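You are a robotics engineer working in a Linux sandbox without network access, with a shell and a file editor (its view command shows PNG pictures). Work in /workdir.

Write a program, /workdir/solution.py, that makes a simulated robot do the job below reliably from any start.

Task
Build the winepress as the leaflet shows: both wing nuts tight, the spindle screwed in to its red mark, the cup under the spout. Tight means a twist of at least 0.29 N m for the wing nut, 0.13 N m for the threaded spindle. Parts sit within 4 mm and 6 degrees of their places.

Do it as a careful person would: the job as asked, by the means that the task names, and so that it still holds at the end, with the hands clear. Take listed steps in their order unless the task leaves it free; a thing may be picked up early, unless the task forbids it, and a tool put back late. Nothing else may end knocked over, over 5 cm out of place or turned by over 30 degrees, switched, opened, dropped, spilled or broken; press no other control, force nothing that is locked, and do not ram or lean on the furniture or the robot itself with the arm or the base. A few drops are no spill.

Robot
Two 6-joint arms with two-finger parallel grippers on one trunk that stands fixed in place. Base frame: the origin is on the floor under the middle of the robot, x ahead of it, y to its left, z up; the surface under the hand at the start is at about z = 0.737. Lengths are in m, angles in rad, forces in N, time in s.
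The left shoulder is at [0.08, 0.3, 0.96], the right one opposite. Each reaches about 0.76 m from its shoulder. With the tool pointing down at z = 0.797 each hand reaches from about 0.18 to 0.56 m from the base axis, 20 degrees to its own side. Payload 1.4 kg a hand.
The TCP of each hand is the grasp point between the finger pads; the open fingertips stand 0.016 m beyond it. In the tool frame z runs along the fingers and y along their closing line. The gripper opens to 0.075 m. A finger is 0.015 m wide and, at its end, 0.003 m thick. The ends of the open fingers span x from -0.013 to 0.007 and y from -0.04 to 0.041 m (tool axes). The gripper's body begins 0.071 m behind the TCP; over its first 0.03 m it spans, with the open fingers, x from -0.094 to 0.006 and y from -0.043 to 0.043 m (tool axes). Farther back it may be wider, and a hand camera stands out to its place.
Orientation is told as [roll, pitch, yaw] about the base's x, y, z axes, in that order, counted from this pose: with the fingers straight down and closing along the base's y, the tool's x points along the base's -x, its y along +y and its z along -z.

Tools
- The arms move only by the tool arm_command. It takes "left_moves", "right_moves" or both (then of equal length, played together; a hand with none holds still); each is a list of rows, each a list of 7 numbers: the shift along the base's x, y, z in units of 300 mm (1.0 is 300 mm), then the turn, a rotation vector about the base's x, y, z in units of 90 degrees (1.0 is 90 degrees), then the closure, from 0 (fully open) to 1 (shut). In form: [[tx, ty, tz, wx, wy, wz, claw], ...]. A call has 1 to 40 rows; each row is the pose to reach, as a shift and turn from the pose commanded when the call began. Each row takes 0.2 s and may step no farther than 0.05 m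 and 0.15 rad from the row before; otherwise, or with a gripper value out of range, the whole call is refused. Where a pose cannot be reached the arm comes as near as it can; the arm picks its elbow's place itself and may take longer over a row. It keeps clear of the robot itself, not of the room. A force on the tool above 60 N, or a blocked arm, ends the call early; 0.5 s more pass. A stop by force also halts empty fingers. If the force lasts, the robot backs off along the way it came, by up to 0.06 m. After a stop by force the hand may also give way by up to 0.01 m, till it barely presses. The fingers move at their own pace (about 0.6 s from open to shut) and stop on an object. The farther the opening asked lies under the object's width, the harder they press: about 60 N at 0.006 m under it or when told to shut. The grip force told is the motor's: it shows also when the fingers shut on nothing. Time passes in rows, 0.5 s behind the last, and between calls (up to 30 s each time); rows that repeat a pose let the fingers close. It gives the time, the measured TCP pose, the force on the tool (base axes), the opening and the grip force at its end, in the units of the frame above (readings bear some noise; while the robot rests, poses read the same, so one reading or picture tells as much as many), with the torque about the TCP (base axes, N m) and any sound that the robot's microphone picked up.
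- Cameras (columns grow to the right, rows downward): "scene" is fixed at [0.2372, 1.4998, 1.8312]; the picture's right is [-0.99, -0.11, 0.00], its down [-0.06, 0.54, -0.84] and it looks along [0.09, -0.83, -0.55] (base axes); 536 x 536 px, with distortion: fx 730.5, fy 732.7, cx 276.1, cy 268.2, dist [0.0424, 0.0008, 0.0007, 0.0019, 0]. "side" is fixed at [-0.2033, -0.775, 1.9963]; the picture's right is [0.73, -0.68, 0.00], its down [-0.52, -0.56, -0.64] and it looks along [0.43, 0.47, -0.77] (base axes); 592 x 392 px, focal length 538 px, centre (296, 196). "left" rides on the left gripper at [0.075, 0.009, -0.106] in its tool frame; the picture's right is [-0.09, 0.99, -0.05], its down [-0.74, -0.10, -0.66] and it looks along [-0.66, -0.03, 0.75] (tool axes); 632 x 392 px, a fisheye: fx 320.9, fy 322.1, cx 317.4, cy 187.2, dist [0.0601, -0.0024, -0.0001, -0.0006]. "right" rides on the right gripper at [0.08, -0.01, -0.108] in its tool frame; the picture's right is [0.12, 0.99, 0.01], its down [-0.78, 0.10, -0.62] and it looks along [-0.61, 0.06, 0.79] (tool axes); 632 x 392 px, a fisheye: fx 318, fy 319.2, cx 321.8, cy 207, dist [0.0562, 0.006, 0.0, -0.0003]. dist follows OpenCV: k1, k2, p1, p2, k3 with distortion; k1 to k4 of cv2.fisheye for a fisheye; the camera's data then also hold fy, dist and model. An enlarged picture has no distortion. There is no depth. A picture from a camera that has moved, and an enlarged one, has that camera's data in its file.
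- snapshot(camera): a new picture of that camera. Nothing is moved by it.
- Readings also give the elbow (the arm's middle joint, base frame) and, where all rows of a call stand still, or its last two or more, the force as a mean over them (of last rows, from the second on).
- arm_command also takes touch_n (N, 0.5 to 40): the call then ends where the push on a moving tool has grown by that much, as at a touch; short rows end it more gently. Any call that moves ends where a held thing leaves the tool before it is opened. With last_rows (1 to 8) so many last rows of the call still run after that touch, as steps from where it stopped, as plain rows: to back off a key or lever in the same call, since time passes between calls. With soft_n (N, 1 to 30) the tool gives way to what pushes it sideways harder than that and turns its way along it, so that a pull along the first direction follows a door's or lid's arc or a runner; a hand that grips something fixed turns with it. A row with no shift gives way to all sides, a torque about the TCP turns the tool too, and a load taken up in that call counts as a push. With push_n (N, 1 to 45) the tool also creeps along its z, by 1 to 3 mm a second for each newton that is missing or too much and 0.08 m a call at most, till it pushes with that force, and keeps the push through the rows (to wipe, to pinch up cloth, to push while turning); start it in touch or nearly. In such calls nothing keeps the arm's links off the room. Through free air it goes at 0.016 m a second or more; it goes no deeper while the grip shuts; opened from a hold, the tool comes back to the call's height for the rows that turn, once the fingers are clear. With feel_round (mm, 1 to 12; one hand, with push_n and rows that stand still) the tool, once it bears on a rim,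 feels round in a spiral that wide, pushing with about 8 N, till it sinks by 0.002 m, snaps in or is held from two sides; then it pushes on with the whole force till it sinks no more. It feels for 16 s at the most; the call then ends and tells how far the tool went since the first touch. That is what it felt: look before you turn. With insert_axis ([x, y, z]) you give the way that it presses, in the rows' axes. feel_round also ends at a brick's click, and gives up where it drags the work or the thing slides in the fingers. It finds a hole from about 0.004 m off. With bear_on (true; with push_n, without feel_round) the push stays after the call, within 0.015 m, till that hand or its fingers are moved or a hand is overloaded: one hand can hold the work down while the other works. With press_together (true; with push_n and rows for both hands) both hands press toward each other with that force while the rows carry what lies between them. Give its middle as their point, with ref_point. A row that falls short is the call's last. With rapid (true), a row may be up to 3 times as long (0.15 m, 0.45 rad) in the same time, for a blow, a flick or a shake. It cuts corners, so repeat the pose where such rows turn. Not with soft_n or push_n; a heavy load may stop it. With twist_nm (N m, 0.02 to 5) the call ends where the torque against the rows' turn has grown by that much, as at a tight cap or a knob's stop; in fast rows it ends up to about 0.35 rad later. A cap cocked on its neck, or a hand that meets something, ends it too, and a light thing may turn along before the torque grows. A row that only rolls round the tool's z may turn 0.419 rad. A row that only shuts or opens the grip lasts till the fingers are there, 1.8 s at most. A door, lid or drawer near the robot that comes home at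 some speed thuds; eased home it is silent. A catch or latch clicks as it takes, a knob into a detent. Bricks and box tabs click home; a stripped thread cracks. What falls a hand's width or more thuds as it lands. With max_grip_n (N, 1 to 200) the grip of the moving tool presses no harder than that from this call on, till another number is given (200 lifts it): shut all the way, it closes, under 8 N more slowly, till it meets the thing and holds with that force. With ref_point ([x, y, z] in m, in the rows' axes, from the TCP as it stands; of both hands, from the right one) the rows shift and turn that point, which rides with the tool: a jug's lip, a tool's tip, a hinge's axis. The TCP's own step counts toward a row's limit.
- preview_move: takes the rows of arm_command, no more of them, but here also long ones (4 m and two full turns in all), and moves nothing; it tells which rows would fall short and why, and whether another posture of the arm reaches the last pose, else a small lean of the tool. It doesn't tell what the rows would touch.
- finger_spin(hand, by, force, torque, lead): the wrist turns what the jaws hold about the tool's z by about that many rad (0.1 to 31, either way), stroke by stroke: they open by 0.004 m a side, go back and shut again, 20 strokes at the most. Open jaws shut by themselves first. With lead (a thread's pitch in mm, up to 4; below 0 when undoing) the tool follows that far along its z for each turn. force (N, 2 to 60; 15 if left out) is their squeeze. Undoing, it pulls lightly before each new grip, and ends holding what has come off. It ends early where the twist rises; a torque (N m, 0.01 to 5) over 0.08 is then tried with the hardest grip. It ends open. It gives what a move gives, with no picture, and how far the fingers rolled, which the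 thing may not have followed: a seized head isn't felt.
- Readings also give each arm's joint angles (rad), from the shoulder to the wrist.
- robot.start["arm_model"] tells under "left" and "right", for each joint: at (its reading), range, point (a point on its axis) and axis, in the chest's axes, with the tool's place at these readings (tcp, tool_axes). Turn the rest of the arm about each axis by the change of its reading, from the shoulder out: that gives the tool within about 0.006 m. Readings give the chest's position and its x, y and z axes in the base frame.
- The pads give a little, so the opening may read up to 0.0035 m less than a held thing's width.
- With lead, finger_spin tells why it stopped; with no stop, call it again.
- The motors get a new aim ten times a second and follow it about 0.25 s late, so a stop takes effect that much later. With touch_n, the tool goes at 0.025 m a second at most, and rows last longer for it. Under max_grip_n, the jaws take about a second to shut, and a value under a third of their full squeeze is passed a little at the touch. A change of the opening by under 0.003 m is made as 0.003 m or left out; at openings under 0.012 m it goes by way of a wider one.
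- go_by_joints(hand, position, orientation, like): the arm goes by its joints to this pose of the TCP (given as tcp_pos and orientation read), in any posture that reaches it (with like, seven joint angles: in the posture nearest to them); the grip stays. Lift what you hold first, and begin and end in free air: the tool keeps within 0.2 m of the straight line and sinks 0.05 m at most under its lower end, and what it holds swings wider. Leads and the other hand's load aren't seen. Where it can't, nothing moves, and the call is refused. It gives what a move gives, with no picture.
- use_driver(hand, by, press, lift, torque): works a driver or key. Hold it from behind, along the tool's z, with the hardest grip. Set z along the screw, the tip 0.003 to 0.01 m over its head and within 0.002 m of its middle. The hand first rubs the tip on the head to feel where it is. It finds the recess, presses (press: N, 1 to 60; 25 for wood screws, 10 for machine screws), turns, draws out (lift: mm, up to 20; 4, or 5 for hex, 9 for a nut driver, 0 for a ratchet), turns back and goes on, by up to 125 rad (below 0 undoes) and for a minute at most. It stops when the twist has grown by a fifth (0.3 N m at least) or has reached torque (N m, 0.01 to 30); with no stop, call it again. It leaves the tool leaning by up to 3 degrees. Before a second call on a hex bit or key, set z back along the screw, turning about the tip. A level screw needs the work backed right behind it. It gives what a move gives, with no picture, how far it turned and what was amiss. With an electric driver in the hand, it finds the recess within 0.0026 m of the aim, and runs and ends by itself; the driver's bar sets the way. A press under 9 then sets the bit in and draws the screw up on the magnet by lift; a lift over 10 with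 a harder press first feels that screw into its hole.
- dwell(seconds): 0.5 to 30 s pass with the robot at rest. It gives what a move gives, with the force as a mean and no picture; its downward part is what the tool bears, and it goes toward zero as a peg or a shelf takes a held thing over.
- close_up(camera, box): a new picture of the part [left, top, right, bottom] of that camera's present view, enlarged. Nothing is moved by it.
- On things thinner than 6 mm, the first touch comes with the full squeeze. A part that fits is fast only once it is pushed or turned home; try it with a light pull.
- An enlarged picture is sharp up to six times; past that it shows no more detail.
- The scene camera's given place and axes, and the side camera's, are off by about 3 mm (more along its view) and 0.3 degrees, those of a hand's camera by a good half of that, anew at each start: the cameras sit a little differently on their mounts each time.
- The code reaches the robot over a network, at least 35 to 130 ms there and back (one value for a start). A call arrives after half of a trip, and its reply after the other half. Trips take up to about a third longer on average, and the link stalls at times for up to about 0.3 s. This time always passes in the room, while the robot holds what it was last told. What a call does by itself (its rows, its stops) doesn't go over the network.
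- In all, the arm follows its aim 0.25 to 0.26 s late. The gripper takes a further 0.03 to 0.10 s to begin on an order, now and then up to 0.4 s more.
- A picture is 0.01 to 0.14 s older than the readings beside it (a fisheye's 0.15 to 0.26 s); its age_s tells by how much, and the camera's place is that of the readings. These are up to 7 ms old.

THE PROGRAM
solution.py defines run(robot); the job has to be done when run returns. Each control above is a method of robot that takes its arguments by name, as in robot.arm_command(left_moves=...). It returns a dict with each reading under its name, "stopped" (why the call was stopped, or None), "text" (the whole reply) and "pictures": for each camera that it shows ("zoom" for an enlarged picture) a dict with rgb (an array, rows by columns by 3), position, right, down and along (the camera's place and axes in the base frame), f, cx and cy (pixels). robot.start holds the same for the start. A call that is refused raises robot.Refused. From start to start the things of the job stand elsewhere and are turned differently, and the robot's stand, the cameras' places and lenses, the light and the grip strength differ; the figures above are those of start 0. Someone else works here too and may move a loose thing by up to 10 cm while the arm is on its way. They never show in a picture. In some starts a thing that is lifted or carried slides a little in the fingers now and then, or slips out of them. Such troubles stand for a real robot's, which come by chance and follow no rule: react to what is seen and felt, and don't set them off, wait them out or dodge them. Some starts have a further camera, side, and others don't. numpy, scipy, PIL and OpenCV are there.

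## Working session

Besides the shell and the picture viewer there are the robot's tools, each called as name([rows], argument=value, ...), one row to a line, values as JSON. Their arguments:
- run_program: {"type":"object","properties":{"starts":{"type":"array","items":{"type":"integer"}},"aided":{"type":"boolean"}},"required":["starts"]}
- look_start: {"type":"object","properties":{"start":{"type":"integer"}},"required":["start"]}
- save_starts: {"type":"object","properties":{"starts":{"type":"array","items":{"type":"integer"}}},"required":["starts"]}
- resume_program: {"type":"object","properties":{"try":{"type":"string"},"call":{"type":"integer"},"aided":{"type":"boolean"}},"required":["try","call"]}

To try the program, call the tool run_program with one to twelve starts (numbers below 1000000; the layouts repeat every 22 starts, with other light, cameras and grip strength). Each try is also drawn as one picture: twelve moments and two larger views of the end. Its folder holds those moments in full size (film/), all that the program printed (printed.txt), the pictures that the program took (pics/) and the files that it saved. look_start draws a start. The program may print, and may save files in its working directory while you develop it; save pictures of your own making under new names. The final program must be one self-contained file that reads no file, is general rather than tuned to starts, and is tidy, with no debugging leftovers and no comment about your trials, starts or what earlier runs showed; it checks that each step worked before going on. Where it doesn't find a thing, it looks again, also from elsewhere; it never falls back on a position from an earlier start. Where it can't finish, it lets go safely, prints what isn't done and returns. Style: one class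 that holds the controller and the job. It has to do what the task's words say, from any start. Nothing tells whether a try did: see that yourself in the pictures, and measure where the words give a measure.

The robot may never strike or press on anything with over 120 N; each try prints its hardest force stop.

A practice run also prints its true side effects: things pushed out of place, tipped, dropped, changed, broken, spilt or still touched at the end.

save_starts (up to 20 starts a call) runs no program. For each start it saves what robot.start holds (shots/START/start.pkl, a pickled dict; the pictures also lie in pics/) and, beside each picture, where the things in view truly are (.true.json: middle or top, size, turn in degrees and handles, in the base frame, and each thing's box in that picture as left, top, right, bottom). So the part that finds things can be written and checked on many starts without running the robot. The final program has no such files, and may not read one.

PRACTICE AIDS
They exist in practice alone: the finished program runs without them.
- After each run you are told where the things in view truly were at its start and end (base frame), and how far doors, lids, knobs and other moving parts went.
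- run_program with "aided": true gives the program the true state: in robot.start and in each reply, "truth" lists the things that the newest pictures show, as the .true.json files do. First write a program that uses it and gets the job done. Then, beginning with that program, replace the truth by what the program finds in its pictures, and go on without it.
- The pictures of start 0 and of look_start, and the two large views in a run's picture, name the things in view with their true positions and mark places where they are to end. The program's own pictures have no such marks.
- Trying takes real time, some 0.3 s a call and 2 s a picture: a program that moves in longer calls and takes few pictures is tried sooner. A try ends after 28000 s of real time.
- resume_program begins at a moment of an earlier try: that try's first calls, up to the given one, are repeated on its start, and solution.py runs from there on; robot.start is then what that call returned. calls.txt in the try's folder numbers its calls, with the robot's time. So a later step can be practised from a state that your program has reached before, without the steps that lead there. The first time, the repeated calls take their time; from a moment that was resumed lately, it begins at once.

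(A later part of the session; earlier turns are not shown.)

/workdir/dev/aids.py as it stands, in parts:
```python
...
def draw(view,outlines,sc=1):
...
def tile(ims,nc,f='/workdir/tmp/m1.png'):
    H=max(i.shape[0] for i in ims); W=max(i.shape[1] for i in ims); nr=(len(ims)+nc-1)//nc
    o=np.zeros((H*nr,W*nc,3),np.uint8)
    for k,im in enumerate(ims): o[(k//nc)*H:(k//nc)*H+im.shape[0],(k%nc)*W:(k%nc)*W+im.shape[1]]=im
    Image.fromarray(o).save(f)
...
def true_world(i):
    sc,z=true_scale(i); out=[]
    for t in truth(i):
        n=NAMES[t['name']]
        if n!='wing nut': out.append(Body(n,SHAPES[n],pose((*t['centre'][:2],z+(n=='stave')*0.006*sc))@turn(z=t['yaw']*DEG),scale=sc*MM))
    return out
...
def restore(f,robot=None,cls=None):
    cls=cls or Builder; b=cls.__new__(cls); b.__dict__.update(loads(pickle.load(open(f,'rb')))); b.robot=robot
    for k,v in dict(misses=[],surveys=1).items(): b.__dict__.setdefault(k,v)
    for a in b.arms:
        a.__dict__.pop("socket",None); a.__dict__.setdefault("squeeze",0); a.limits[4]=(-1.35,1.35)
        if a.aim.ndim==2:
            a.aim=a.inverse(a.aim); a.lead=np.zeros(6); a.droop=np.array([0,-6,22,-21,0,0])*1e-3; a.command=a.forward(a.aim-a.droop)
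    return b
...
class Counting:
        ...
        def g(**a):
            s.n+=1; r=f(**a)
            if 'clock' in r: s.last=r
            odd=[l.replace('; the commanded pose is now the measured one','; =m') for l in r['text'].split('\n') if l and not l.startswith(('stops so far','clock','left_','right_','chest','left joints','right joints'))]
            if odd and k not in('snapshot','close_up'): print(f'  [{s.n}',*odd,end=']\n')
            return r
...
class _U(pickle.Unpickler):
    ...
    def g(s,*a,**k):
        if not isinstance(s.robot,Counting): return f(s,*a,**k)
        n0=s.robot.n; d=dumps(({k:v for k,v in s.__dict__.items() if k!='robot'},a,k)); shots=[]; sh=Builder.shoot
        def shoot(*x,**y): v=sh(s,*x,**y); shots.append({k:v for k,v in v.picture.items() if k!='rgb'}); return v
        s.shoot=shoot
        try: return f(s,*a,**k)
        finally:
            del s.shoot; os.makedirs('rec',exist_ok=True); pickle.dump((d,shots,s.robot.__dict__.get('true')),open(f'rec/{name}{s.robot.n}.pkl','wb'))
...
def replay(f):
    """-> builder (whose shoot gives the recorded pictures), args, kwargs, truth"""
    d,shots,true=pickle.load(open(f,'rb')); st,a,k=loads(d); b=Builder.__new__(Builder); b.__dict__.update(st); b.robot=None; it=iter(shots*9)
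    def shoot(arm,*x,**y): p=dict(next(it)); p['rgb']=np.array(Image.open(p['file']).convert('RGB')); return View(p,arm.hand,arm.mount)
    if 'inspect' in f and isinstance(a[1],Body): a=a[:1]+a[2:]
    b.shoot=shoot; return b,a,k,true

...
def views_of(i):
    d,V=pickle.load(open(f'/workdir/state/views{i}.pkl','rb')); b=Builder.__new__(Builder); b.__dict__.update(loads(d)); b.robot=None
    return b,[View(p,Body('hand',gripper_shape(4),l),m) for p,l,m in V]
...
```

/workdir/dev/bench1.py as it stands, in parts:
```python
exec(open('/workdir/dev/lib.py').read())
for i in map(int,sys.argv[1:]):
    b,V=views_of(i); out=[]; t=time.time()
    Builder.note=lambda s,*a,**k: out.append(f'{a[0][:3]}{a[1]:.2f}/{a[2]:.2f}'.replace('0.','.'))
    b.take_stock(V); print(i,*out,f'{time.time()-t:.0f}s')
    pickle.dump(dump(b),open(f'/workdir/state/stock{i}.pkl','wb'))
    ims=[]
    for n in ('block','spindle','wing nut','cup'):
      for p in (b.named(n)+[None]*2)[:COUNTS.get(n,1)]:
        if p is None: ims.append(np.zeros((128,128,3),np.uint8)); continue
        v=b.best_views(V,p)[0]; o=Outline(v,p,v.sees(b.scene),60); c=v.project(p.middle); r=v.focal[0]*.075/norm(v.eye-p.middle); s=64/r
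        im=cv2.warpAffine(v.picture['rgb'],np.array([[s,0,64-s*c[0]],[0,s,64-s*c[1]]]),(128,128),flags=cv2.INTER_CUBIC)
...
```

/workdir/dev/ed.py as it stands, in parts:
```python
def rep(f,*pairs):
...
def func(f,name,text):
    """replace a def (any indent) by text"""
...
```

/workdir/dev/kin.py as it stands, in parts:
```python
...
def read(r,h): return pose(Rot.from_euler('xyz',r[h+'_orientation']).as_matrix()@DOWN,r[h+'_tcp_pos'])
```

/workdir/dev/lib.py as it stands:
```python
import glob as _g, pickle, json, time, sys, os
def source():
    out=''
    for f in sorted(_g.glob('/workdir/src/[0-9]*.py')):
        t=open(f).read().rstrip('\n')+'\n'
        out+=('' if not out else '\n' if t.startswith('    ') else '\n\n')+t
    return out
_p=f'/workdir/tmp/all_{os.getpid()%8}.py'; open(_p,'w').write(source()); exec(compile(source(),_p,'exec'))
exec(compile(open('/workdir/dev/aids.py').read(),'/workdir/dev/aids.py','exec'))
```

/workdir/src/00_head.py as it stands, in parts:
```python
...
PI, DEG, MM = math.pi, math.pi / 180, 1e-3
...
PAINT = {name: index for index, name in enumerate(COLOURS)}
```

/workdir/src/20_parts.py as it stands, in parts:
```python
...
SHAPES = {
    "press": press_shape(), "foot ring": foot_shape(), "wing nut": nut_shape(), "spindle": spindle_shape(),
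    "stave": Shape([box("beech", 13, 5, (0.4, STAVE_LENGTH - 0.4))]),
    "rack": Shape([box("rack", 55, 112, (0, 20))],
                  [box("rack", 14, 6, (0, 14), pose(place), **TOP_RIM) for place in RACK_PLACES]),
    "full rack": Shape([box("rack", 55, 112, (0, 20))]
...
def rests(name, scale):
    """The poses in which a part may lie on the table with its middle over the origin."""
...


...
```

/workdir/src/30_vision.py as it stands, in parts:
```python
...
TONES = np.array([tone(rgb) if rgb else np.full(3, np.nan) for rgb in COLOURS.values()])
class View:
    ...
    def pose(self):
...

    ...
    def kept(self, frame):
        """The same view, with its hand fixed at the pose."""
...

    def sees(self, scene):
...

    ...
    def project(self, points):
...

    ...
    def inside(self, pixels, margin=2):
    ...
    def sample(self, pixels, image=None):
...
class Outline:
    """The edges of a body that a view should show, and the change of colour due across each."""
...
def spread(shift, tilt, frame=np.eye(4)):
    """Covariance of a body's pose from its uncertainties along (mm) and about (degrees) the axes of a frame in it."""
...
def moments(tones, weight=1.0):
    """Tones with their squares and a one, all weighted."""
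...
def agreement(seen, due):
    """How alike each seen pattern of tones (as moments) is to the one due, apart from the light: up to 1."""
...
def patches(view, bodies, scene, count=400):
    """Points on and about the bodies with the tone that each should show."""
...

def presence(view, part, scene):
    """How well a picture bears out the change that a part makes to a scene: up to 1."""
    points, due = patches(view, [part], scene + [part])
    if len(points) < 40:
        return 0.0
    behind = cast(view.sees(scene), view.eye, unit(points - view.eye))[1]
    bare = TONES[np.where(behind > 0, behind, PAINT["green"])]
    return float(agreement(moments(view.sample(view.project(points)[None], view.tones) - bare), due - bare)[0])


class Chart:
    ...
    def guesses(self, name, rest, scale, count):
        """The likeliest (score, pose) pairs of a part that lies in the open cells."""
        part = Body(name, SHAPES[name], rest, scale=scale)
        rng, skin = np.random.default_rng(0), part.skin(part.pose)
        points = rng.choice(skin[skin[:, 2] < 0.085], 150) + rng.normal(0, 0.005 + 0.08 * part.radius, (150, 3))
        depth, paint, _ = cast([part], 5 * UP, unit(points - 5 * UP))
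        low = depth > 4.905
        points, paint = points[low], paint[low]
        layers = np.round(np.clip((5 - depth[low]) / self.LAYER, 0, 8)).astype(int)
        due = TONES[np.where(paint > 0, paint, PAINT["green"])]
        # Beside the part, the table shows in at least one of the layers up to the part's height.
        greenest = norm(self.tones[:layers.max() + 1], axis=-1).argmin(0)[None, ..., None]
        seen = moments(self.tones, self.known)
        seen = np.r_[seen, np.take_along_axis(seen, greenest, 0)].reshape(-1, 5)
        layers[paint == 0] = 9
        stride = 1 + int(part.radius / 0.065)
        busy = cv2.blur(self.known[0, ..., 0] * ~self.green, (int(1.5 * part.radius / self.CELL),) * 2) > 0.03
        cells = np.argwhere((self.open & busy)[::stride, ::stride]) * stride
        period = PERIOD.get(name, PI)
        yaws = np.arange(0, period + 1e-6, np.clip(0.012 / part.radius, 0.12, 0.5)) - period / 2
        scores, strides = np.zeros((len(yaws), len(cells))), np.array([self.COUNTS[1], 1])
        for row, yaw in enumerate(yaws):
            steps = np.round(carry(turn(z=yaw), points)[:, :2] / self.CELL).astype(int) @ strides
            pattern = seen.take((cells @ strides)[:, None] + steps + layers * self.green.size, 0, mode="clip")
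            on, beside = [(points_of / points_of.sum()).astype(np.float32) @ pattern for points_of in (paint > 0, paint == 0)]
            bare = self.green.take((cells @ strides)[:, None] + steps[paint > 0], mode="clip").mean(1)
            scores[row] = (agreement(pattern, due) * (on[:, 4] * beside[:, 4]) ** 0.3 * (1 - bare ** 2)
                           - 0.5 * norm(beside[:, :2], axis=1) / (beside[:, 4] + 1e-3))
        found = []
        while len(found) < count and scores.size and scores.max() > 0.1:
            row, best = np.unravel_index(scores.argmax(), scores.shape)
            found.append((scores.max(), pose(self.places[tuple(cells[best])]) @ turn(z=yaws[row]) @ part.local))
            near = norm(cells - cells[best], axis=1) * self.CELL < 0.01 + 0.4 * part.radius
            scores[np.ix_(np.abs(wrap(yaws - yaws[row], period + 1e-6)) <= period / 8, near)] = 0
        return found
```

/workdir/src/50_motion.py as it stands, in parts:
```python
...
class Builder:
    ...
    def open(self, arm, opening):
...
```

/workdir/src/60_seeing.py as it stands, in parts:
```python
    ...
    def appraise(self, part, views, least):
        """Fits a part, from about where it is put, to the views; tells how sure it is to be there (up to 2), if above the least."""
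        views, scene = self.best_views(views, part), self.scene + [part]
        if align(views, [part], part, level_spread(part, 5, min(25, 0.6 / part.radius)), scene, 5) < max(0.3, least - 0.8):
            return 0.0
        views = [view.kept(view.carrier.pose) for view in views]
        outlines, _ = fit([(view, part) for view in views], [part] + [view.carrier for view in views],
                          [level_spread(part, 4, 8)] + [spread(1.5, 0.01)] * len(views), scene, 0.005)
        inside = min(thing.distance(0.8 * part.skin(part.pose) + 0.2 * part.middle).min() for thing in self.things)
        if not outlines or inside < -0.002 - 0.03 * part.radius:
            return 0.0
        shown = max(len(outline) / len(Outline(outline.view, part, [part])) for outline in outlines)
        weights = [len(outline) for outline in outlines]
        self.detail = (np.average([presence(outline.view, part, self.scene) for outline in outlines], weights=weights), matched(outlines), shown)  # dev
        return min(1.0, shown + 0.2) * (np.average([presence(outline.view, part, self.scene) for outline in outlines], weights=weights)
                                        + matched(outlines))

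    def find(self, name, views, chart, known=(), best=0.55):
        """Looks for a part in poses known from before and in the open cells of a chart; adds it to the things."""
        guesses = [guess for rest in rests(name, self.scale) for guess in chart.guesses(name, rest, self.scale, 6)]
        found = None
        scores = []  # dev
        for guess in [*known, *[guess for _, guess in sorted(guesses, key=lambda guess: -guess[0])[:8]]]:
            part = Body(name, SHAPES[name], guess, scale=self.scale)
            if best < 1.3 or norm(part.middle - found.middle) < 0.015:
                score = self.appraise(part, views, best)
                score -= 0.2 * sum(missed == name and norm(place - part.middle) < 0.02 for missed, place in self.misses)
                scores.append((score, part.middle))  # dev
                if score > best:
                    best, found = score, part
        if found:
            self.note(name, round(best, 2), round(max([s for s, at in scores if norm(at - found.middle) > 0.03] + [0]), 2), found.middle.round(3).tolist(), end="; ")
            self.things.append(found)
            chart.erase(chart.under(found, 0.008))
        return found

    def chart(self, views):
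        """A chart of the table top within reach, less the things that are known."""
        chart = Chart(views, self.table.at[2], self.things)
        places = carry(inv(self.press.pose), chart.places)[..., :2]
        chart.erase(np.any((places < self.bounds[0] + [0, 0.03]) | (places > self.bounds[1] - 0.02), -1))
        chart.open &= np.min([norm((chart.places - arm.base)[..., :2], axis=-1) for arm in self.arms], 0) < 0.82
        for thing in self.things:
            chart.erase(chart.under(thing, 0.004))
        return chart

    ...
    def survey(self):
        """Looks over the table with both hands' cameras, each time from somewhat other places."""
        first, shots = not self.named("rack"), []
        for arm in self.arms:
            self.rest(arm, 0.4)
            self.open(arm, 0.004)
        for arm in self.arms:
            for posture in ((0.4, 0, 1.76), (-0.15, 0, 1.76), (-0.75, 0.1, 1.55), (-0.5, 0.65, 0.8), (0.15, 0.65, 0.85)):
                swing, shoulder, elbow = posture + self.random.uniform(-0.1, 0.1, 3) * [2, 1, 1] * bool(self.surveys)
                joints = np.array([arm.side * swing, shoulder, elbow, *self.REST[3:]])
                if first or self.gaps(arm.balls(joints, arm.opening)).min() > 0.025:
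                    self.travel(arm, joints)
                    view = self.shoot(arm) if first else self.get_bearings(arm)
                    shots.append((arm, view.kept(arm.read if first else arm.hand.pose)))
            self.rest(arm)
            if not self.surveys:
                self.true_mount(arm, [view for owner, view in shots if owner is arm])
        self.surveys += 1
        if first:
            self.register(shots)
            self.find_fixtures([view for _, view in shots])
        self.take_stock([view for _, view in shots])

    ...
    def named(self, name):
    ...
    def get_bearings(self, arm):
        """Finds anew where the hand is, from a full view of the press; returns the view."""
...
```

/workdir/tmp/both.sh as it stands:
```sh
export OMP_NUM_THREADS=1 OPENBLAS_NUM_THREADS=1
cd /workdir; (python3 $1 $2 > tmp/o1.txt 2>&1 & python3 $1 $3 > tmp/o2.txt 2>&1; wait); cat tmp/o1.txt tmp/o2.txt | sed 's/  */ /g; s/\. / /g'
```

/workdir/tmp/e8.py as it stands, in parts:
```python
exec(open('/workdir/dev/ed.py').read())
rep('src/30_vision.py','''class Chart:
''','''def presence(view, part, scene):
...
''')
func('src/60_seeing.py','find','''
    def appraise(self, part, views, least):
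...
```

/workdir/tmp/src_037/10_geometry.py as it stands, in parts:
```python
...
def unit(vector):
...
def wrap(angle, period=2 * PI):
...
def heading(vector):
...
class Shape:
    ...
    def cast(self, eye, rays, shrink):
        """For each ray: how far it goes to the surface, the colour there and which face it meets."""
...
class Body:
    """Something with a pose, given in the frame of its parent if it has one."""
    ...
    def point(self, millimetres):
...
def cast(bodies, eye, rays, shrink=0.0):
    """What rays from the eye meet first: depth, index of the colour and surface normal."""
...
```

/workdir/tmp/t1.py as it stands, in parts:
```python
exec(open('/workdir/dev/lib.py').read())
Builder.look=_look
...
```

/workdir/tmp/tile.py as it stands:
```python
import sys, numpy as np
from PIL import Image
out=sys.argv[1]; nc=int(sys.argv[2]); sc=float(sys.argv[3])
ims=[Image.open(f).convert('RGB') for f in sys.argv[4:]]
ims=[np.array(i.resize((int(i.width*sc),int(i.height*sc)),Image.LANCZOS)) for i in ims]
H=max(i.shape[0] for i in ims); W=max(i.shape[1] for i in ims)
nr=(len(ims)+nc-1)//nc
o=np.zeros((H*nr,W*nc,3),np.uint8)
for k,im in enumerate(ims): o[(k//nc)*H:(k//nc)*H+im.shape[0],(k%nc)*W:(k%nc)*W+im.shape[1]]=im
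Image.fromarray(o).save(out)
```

View /workdir/tmp/m1.png

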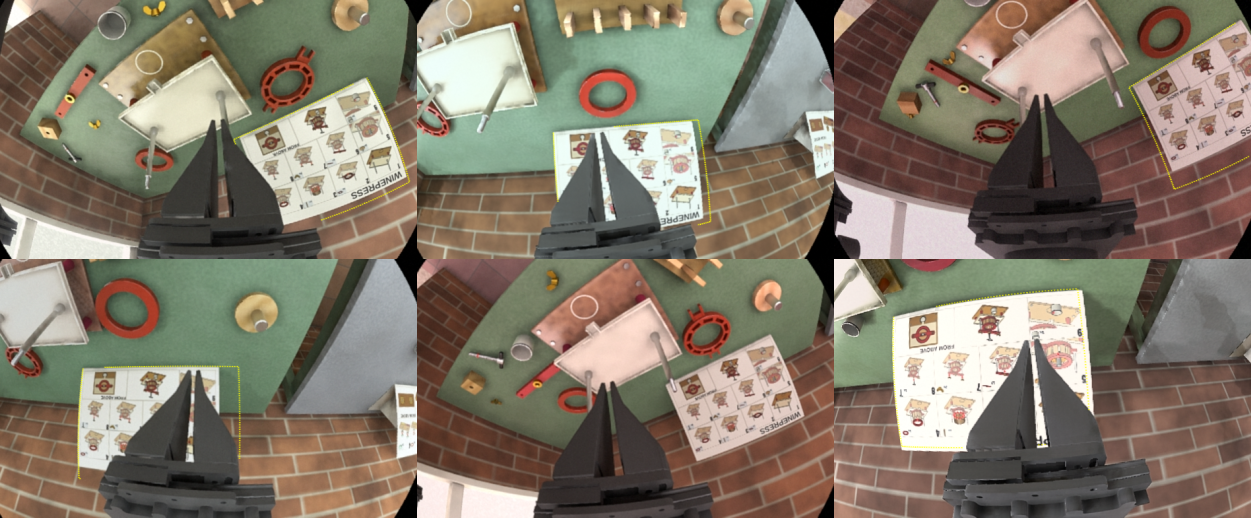

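```bash
cd /workdir && python3 - <<'E'
exec(open('/workdir/dev/ed.py').read())
rep('src/60_seeing.py','''[spread(1.5, 0.01)] * len(views), scene, 0.005)''','''[spread(1.5, 0.01)] * len(views), scene, max(0.005, 0.05 * part.radius),
                          resize=0.05 * (part.name == "leaflet"), sized=[part])''',
'''        guesses = [guess for rest in rests(name, self.scale) for guess in chart.guesses(name, rest, self.scale, 6)]
''','''        scale = 0.98 * MM if name == "leaflet" else self.scale
        guesses = [guess for rest in rests(name, scale) for guess in chart.guesses(name, rest, scale, 6)]
''','part = Body(name, SHAPES[name], guess, scale=self.scale)','part = Body(name, SHAPES[name], guess, scale=scale)')
E
cat > tmp/t3.py <<'E'
exec(open('/workdir/dev/lib.py').read())
for i in map(int,sys.argv[1:]):
    b,V=views_of(i); c=b.chart(V); print(i,*[f'{g[0]:.2f}' for g in c.guesses('leaflet',*rests('leaflet',MM),MM,3)],end=' '); L=b.find('leaflet',V,c); print(L and round(L.scale*1e3,3))
    if L:
        U,W=np.meshgrid(np.linspace(223,-223,420),np.linspace(1,0,290)); P=L.point(np.dstack([160*W,U,278*W])); S=0;N=0
        for v in V:
            q=P[::5,::5]; d=cast(v.sees(b.things),v.eye,unit(q.reshape(-1,3)-v.eye))[0].reshape(q.shape[:2]); ok=cv2.resize(cv2.erode((d>norm(q-v.eye,axis=-1)-.01).astype('f4'),np.ones((3,3))),(420,290))
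            px=v.project(P); w=ok*v.inside(px)*(.4/norm(P-v.eye,axis=-1))**30; S=S+v.sample(px,v.picture['rgb'].astype('f4'))*w[...,None]; N=N+w
        cv2.imwrite(f'tmp/L{i:02d}.png',(S/(N[...,None]+1e-30))[...,::-1])
E
bash tmp/both.sh tmp/t3.py "0 1 2 3 4 5 6" "7 8 9 10 11 12 13"; python3 tmp/tile.py tmp/m1.png 3 1 tmp/L{00,03,04,06,09,11,12,13,07}.png
```

```text
0 0.55 0.41 0.39 leaflet 1.43 0 [0.771, 0.241, 0.875]; [ WARN:0@6.233] global loadsave.cpp:1063 imwrite_ Unsupported depth image for selected encoder is fallbacked to CV_8U.
1.003
1 0.56 0.47 0.42 leaflet 1.34 0 [0.952, 0.207, 0.881]; 1.015
2 0.53 0.43 0.35 leaflet 1.18 0.0 [0.957, 0.143, 0.869]; 0.992
3 0.59 0.46 0.41 leaflet 1.42 0 [0.93, 0.238, 0.88]; 1.017
4 0.43 0.42 0.37 leaflet 1.37 0 [0.862, 0.282, 0.857]; 0.95
5 0.50 0.45 0.41 leaflet 1.25 0.0 [0.874, 0.34, 0.86]; 0.944
6 0.59 0.44 0.35 leaflet 1.33 0 [0.853, 0.347, 0.876]; 0.976
7 0.47 0.40 0.36 leaflet 1.1 0.0 [0.866, 0.475, 0.873]; [ WARN:0@7.892] global loadsave.cpp:1063 imwrite_ Unsupported depth image for selected encoder is fallbacked to CV_8U.
0.95
8 0.44 0.37 0.36 leaflet 1.28 0.5 [0.922, 0.355, 0.855]; 0.9
9 0.51 0.37 0.36 leaflet 1.44 0 [0.869, 0.273, 0.86]; 0.932
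10 0.35 0.33 0.32 None
11 0.40 0.38 0.38 leaflet 1.35 0.63 [0.788, 0.252, 0.869]; 0.904
12 0.58 0.43 0.42 leaflet 1.31 0 [0.782, 0.221, 0.878]; 0.978
13 0.53 0.44 0.38 leaflet 1.37 0 [0.871, 0.269, 0.868]; 0.96
```

View /workdir/tmp/m1.png

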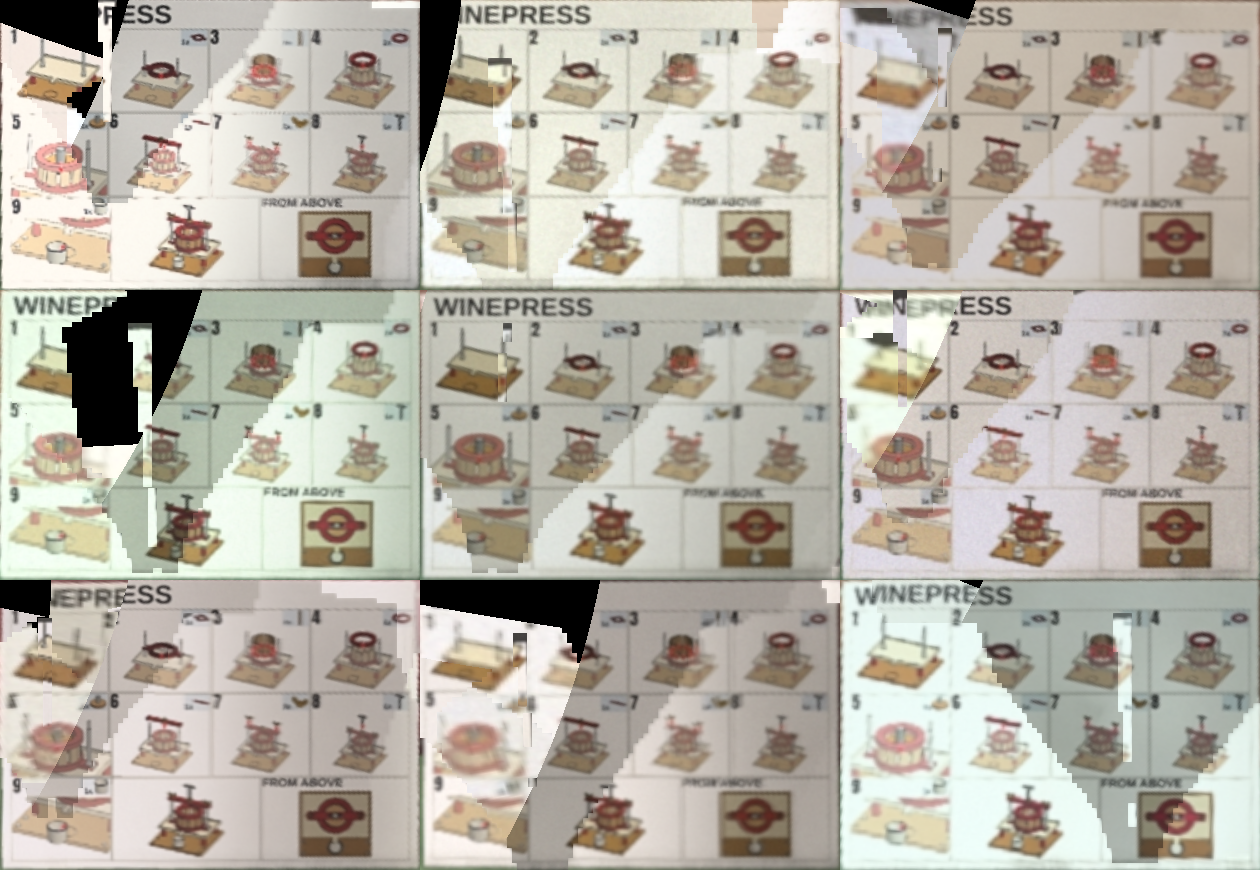

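```bash
cd /workdir && python3 - <<'E'
exec(open('/workdir/dev/ed.py').read())
rep('src/60_seeing.py','0.98 * MM if','0.96 * MM if','0) < 0.82','0) < 0.92')
E
python3 tmp/t3.py 10 2>/dev/null; cat > tmp/t4.py <<'E'
exec(open('/workdir/dev/lib.py').read())
ims=[]
for run in ('038_start5','039_start5','040_start5'):
    F=sorted(int(f.split('bearings')[1][:-4]) for f in _g.glob(f'runs/{run}/rec/get_bearings*.pkl')); B=[replay(f'runs/{run}/rec/get_bearings{n}.pkl') for n in F]
    low=[k for k,x in enumerate(B) if x[1][0].name=='right' and not x[0].arms[0].held and x[0].named('spindle') and x[0].named('spindle')[0].parent is None and norm(x[1][0].camera.eye-x[0].named('spindle')[0].middle)<.27]
    for k in low[:6:2]:
        if k+1 not in low: continue
        V=[B[j][0].get_bearings(B[j][1][0]).kept(B[j][1][0].hand.pose) for j in (k,k+1)]; b=B[k+1][0]; p=b.named('spindle')[0]
        b.things.remove(p); c=b.chart(V); c.open&=norm(c.places-p.middle,axis=-1)<.13; print(run,F[k],end=' '); p=b.find('spindle',V,c,[p.pose]); print()
        ims.append(draw(V[1],[Outline(V[1],p,V[1].sees(b.scene))] if p else [])[:220,160:480])
tile(ims,4)
E
python3 tmp/t4.py
```

```text
10 0.38 0.36 0.35 leaflet 1.07 0.0 [0.989, 0.199, 0.848]; 0.882
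038_start5 1421 spindle 1.17 0.59 [0.343, -0.45, 0.737]; 
038_start5 1445 spindle 1.11 1.09 [0.412, -0.439, 0.737]; 
038_start5 1475 spindle 1.16 0.89 [0.412, -0.437, 0.737]; 
039_start5 1421 spindle 1.18 0.0 [0.343, -0.45, 0.737]; 
039_start5 1444 spindle 1.13 1.05 [0.411, -0.438, 0.737]; 
039_start5 1467 spindle 1.12 0.85 [0.462, -0.347, 0.737]; 
040_start5 1421 spindle 1.19 0.54 [0.343, -0.451, 0.737]; 
040_start5 1444 spindle 1.08 1.06 [0.411, -0.442, 0.737]; 
040_start5 1474 spindle 1.09 0.85 [0.411, -0.44, 0.737]; 
```

View /workdir/tmp/m1.png

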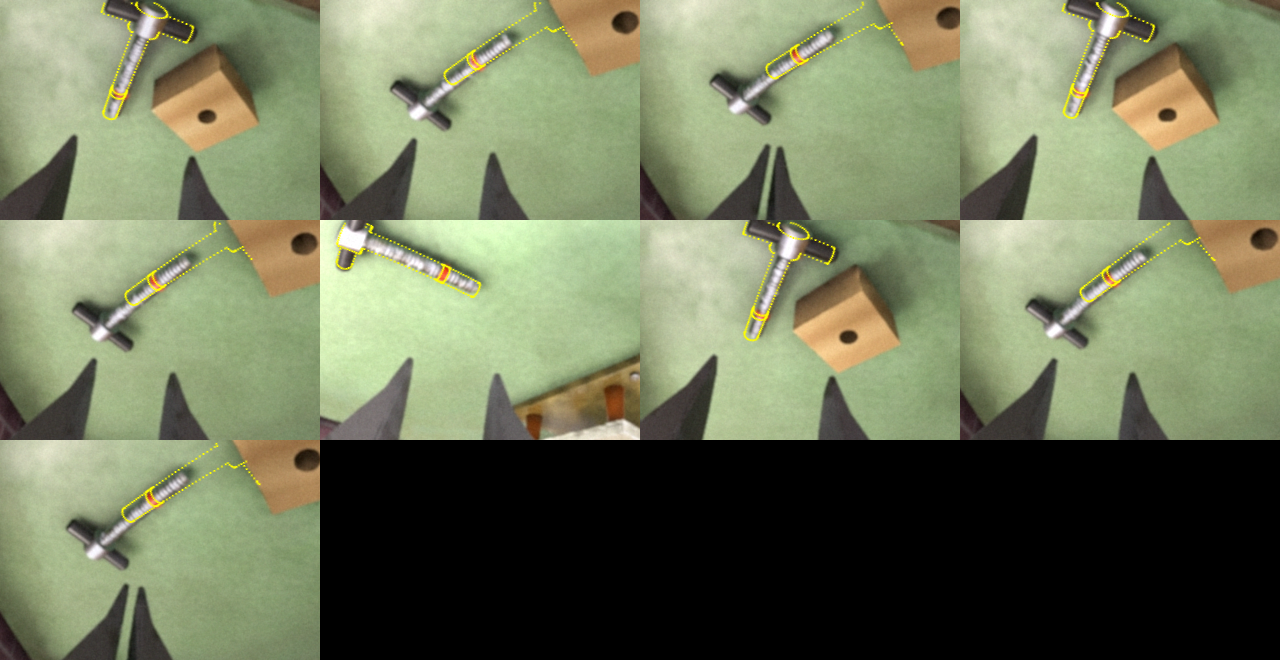

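```bash
cd /workdir && python3 - <<'E'
exec(open('/workdir/dev/ed.py').read())
func('src/30_vision.py','presence','''
def contrast(change):
    """Changes of tone as two of hue and one of any kind, in which slight ones count nearly as much as stark ones."""
    hue, light = change[..., :2], change[..., 2:]
    size = norm(np.concatenate([hue, np.maximum(light, -0.5 * light)], -1), axis=-1, keepdims=True)
    return np.concatenate([hue, size], -1) * size / (size ** 2 + 0.15 ** 2)


def presence(view, part, scene):
    """How well a picture bears out the change that a part makes to a scene: up to 1."""
    points, due = patches(view, [part], scene + [part])
    behind = cast(view.sees(scene), view.eye, unit(points - view.eye))[1]
    bare = TONES[np.where(behind > 0, behind, PAINT["green"])]
    beside = np.all(due == bare, 1)
    if beside.sum() < 20:
        return 0.0
    change = view.sample(view.project(points)[None], view.tones) - bare
    return float(agreement(moments(contrast(change - np.median(change[0, beside], 0))), contrast(due - bare))[0])
''')
rep('src/30_vision.py','due = TONES[np.where(paint > 0, paint, PAINT["green"])]','due = contrast(TONES[np.where(paint > 0, paint, PAINT["green"])] - TONES[PAINT["green"]])',
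'seen = moments(self.tones, self.known)','seen = moments(contrast(self.tones), self.known)','- 0.5 * norm(beside[:, :2], axis=1)','- 0.3 * norm(beside[:, :2], axis=1)')
E
python3 tmp/t4.py; bash tmp/both.sh dev/bench1.py "0 1 2 3 4 5 6" "7 8 9 10 11 12 13"; python3 tmp/tile.py tmp/m1.png 2 1 tmp/b[01][0-9].png
```

```text
038_start5 1421 spindle 1.22 0.0 [0.343, -0.45, 0.737]; 
038_start5 1445 spindle 1.14 0.0 [0.449, -0.464, 0.737]; 
038_start5 1475 spindle 0.96 0.0 [0.449, -0.463, 0.737]; 
039_start5 1421 spindle 1.24 0.0 [0.343, -0.45, 0.737]; 
039_start5 1444 spindle 1.13 0.0 [0.449, -0.463, 0.737]; 
039_start5 1467 spindle 1.21 0.54 [0.462, -0.347, 0.737]; 
040_start5 1421 spindle 1.23 0.0 [0.343, -0.451, 0.737]; 
040_start5 1444 spindle 1.12 0.0 [0.449, -0.466, 0.737]; 
040_start5 1474 spindle 0.92 0.0 [0.45, -0.465, 0.737]; 
0 lea1.54/.00 foo1.40/.00 top1.59/.00 bea1.29/.00 pla1.48/.00 blo1.52/.00 cup1.41/.00 win1.57/.00 win1.54/.00 spi1.21/.00 22s
1 lea1.34/.00 foo1.18/1.01 top1.57/.00 bea1.43/.00 pla1.47/.00 blo1.65/.00 cup1.45/.00 win1.38/.00 win1.50/.00 spi1.35/.00 18s
2 lea1.38/.00 foo1.39/.97 top1.53/.00 bea1.43/.00 pla1.46/.00 blo1.46/.00 win1.48/.00 win1.47/.00 spi.97/.00 18s
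3 lea1.53/.00 foo1.37/.99 top1.51/.00 bea1.46/.00 pla1.46/.00 blo1.47/.00 cup1.39/.00 win1.21/.94 win.94/.00 spi1.01/.53 22s
4 lea1.55/.00 foo1.33/.96 top1.58/.00 bea1.55/.00 pla1.48/.00 blo1.64/.00 cup1.38/.00 win1.46/.00 win1.37/.00 spi1.31/.00 29s
5 lea1.30/.00 foo1.41/.98 top1.52/.00 bea1.40/.00 pla1.33/.00 blo1.39/.00 cup1.38/.00 win1.47/.00 win1.47/.00 spi1.07/.71 20s
6 lea1.52/.00 foo1.34/1.07 top1.57/.00 bea1.37/.00 pla1.50/.00 blo1.56/.00 cup1.42/.00 win1.41/.00 win1.48/.00 spi1.13/.20 17s
7 lea1.36/.00 foo1.36/.92 top1.54/.00 bea1.41/.00 pla1.46/.00 blo1.65/.00 cup1.39/.00 win1.40/1.26 win1.26/.26 spi1.19/.72 19s
8 lea1.45/.00 foo1.42/.00 top1.63/.00 bea1.47/.00 pla1.46/.00 blo1.59/.00 cup1.37/.00 win1.49/.00 win1.07/.00 spi1.33/.00 17s
9 lea1.59/.00 foo1.39/.00 top1.52/.00 bea1.52/.00 pla1.43/.00 blo1.57/.00 cup1.29/.34 win1.49/.00 win1.41/.00 spi1.20/.40 22s
10 lea1.19/.00 foo1.34/.96 top1.51/.00 bea1.55/.00 pla1.40/.00 blo1.62/.00 cup1.41/.00 win1.43/.00 win1.50/.00 spi1.29/.00 20s
11 lea1.45/.00 foo1.23/.99 top1.60/.00 bea1.40/.00 pla1.49/.00 blo1.65/.00 cup1.47/.00 win1.49/.00 win1.45/.00 spi1.37/.00 20s
12 lea1.53/.00 foo1.46/1.05 top1.61/.00 bea1.54/.00 pla1.47/.00 blo1.65/.00 cup1.44/.00 win1.42/.00 win1.26/.00 spi1.24/.00 23s
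13 lea1.58/.00 foo1.35/.98 top1.56/.00 bea1.54/.00 pla1.49/.00 blo1.65/.00 cup1.47/.00 win1.50/1.18 win1.18/.00 spi1.25/.00 20s
```

```bash
cd /workdir && cat > tmp/t3.py <<'E'
exec(open('/workdir/dev/lib.py').read())
for i,name in ((1,'foot ring'),(11,'foot ring'),(2,'cup'),(2,'spindle')):
    b,V=views_of(i); s=restore(f'state/stock{i}.pkl'); b.things=[t for t in s.things if t.name in ('press','rack','stave','leaflet') or (name in('cup','spindle') and t.name not in (name,'wing nut'))]
    c=b.chart(V); T=([t for t in true_world(i) if t.name==name] or s.named(name))[0]; print(i,name,end=': ')
    for g in c.guesses(name,*rests(name,b.scale),b.scale,6):
        p=Body(name,SHAPES[name],g[1],scale=b.scale); y=lambda:wrap(heading(p.pose[:3,0])-heading(T.pose[:3,0]),PI)/DEG; y0=y(); sc=b.appraise(p,V,0)
        print(f'{g[0]:.2f} d{norm(p.middle-T.middle)*1e3:.0f} y{y0:.0f}>{y():.0f} s{sc:.2f}',np.round(b.detail,2) if sc>.9 else '',end='; ')
    print()
E
python3 tmp/t3.py
```

```text
1 foot ring: 0.75 d476 y-85>-86 s1.01 [0.74 0.26 0.98]; 0.74 d6 y-2>0 s1.18 [0.66 0.52 1.  ]; 0.74 d477 y-2>-8 s0.87 ; 0.73 d477 y-30>-27 s0.96 [0.7  0.26 1.  ]; 0.69 d477 y25>23 s0.79 ; 0.69 d476 y-57>-63 s0.95 [0.7  0.25 1.  ]; 
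11 foot ring: 0.78 d465 y-56>-58 s0.96 [0.71 0.26 1.02]; 0.77 d465 y90>87 s0.95 [0.69 0.26 1.  ]; 0.77 d465 y-28>-29 s0.99 [0.72 0.26 1.01]; 0.76 d4 y-1>0 s1.23 [0.68 0.56 1.  ]; 0.73 d466 y-1>-0 s0.92 [0.64 0.27 1.  ]; 0.71 d465 y61>61 s0.93 [0.69 0.24 1.01]; 
2 cup: 0.23 d84 y4>10 s0.00 ; 0.22 d340 y4>4 s0.00 ; 0.22 d4 y4>8 s1.23 [0.61 0.63 1.01]; 0.21 d508 y4>-2 s0.20 ; 0.20 d477 y4>10 s0.00 ; 0.17 d629 y4>11 s0.00 ; 
2 spindle: 0.60 d0 y-0>0 s0.97 [0.49 0.48 1.  ]; 0.51 d55 y-88>71 s0.00 ; 0.49 d56 y87>-83 s0.00 ; 0.49 d86 y-5>4 s0.00 ; 0.43 d78 y-51>-26 s0.00 ; 0.43 d597 y-46>-34 s0.00 ; 
```

```bash
cd /workdir && wc -l src/*.py && ls runs | tail -8
```

```text
    22 src/00_head.py
   259 src/10_geometry.py
   128 src/20_parts.py
   371 src/30_vision.py
   219 src/40_arm.py
    84 src/45_grips.py
   178 src/50_motion.py
   255 src/60_seeing.py
   221 src/70_handling.py
   123 src/75_placing.py
   110 src/80_screwing.py
   120 src/90_job.py
  2090 total
036_start5
037_start13
037_start33
037_start34
037_start5
038_start5
039_start5
040_start5
```

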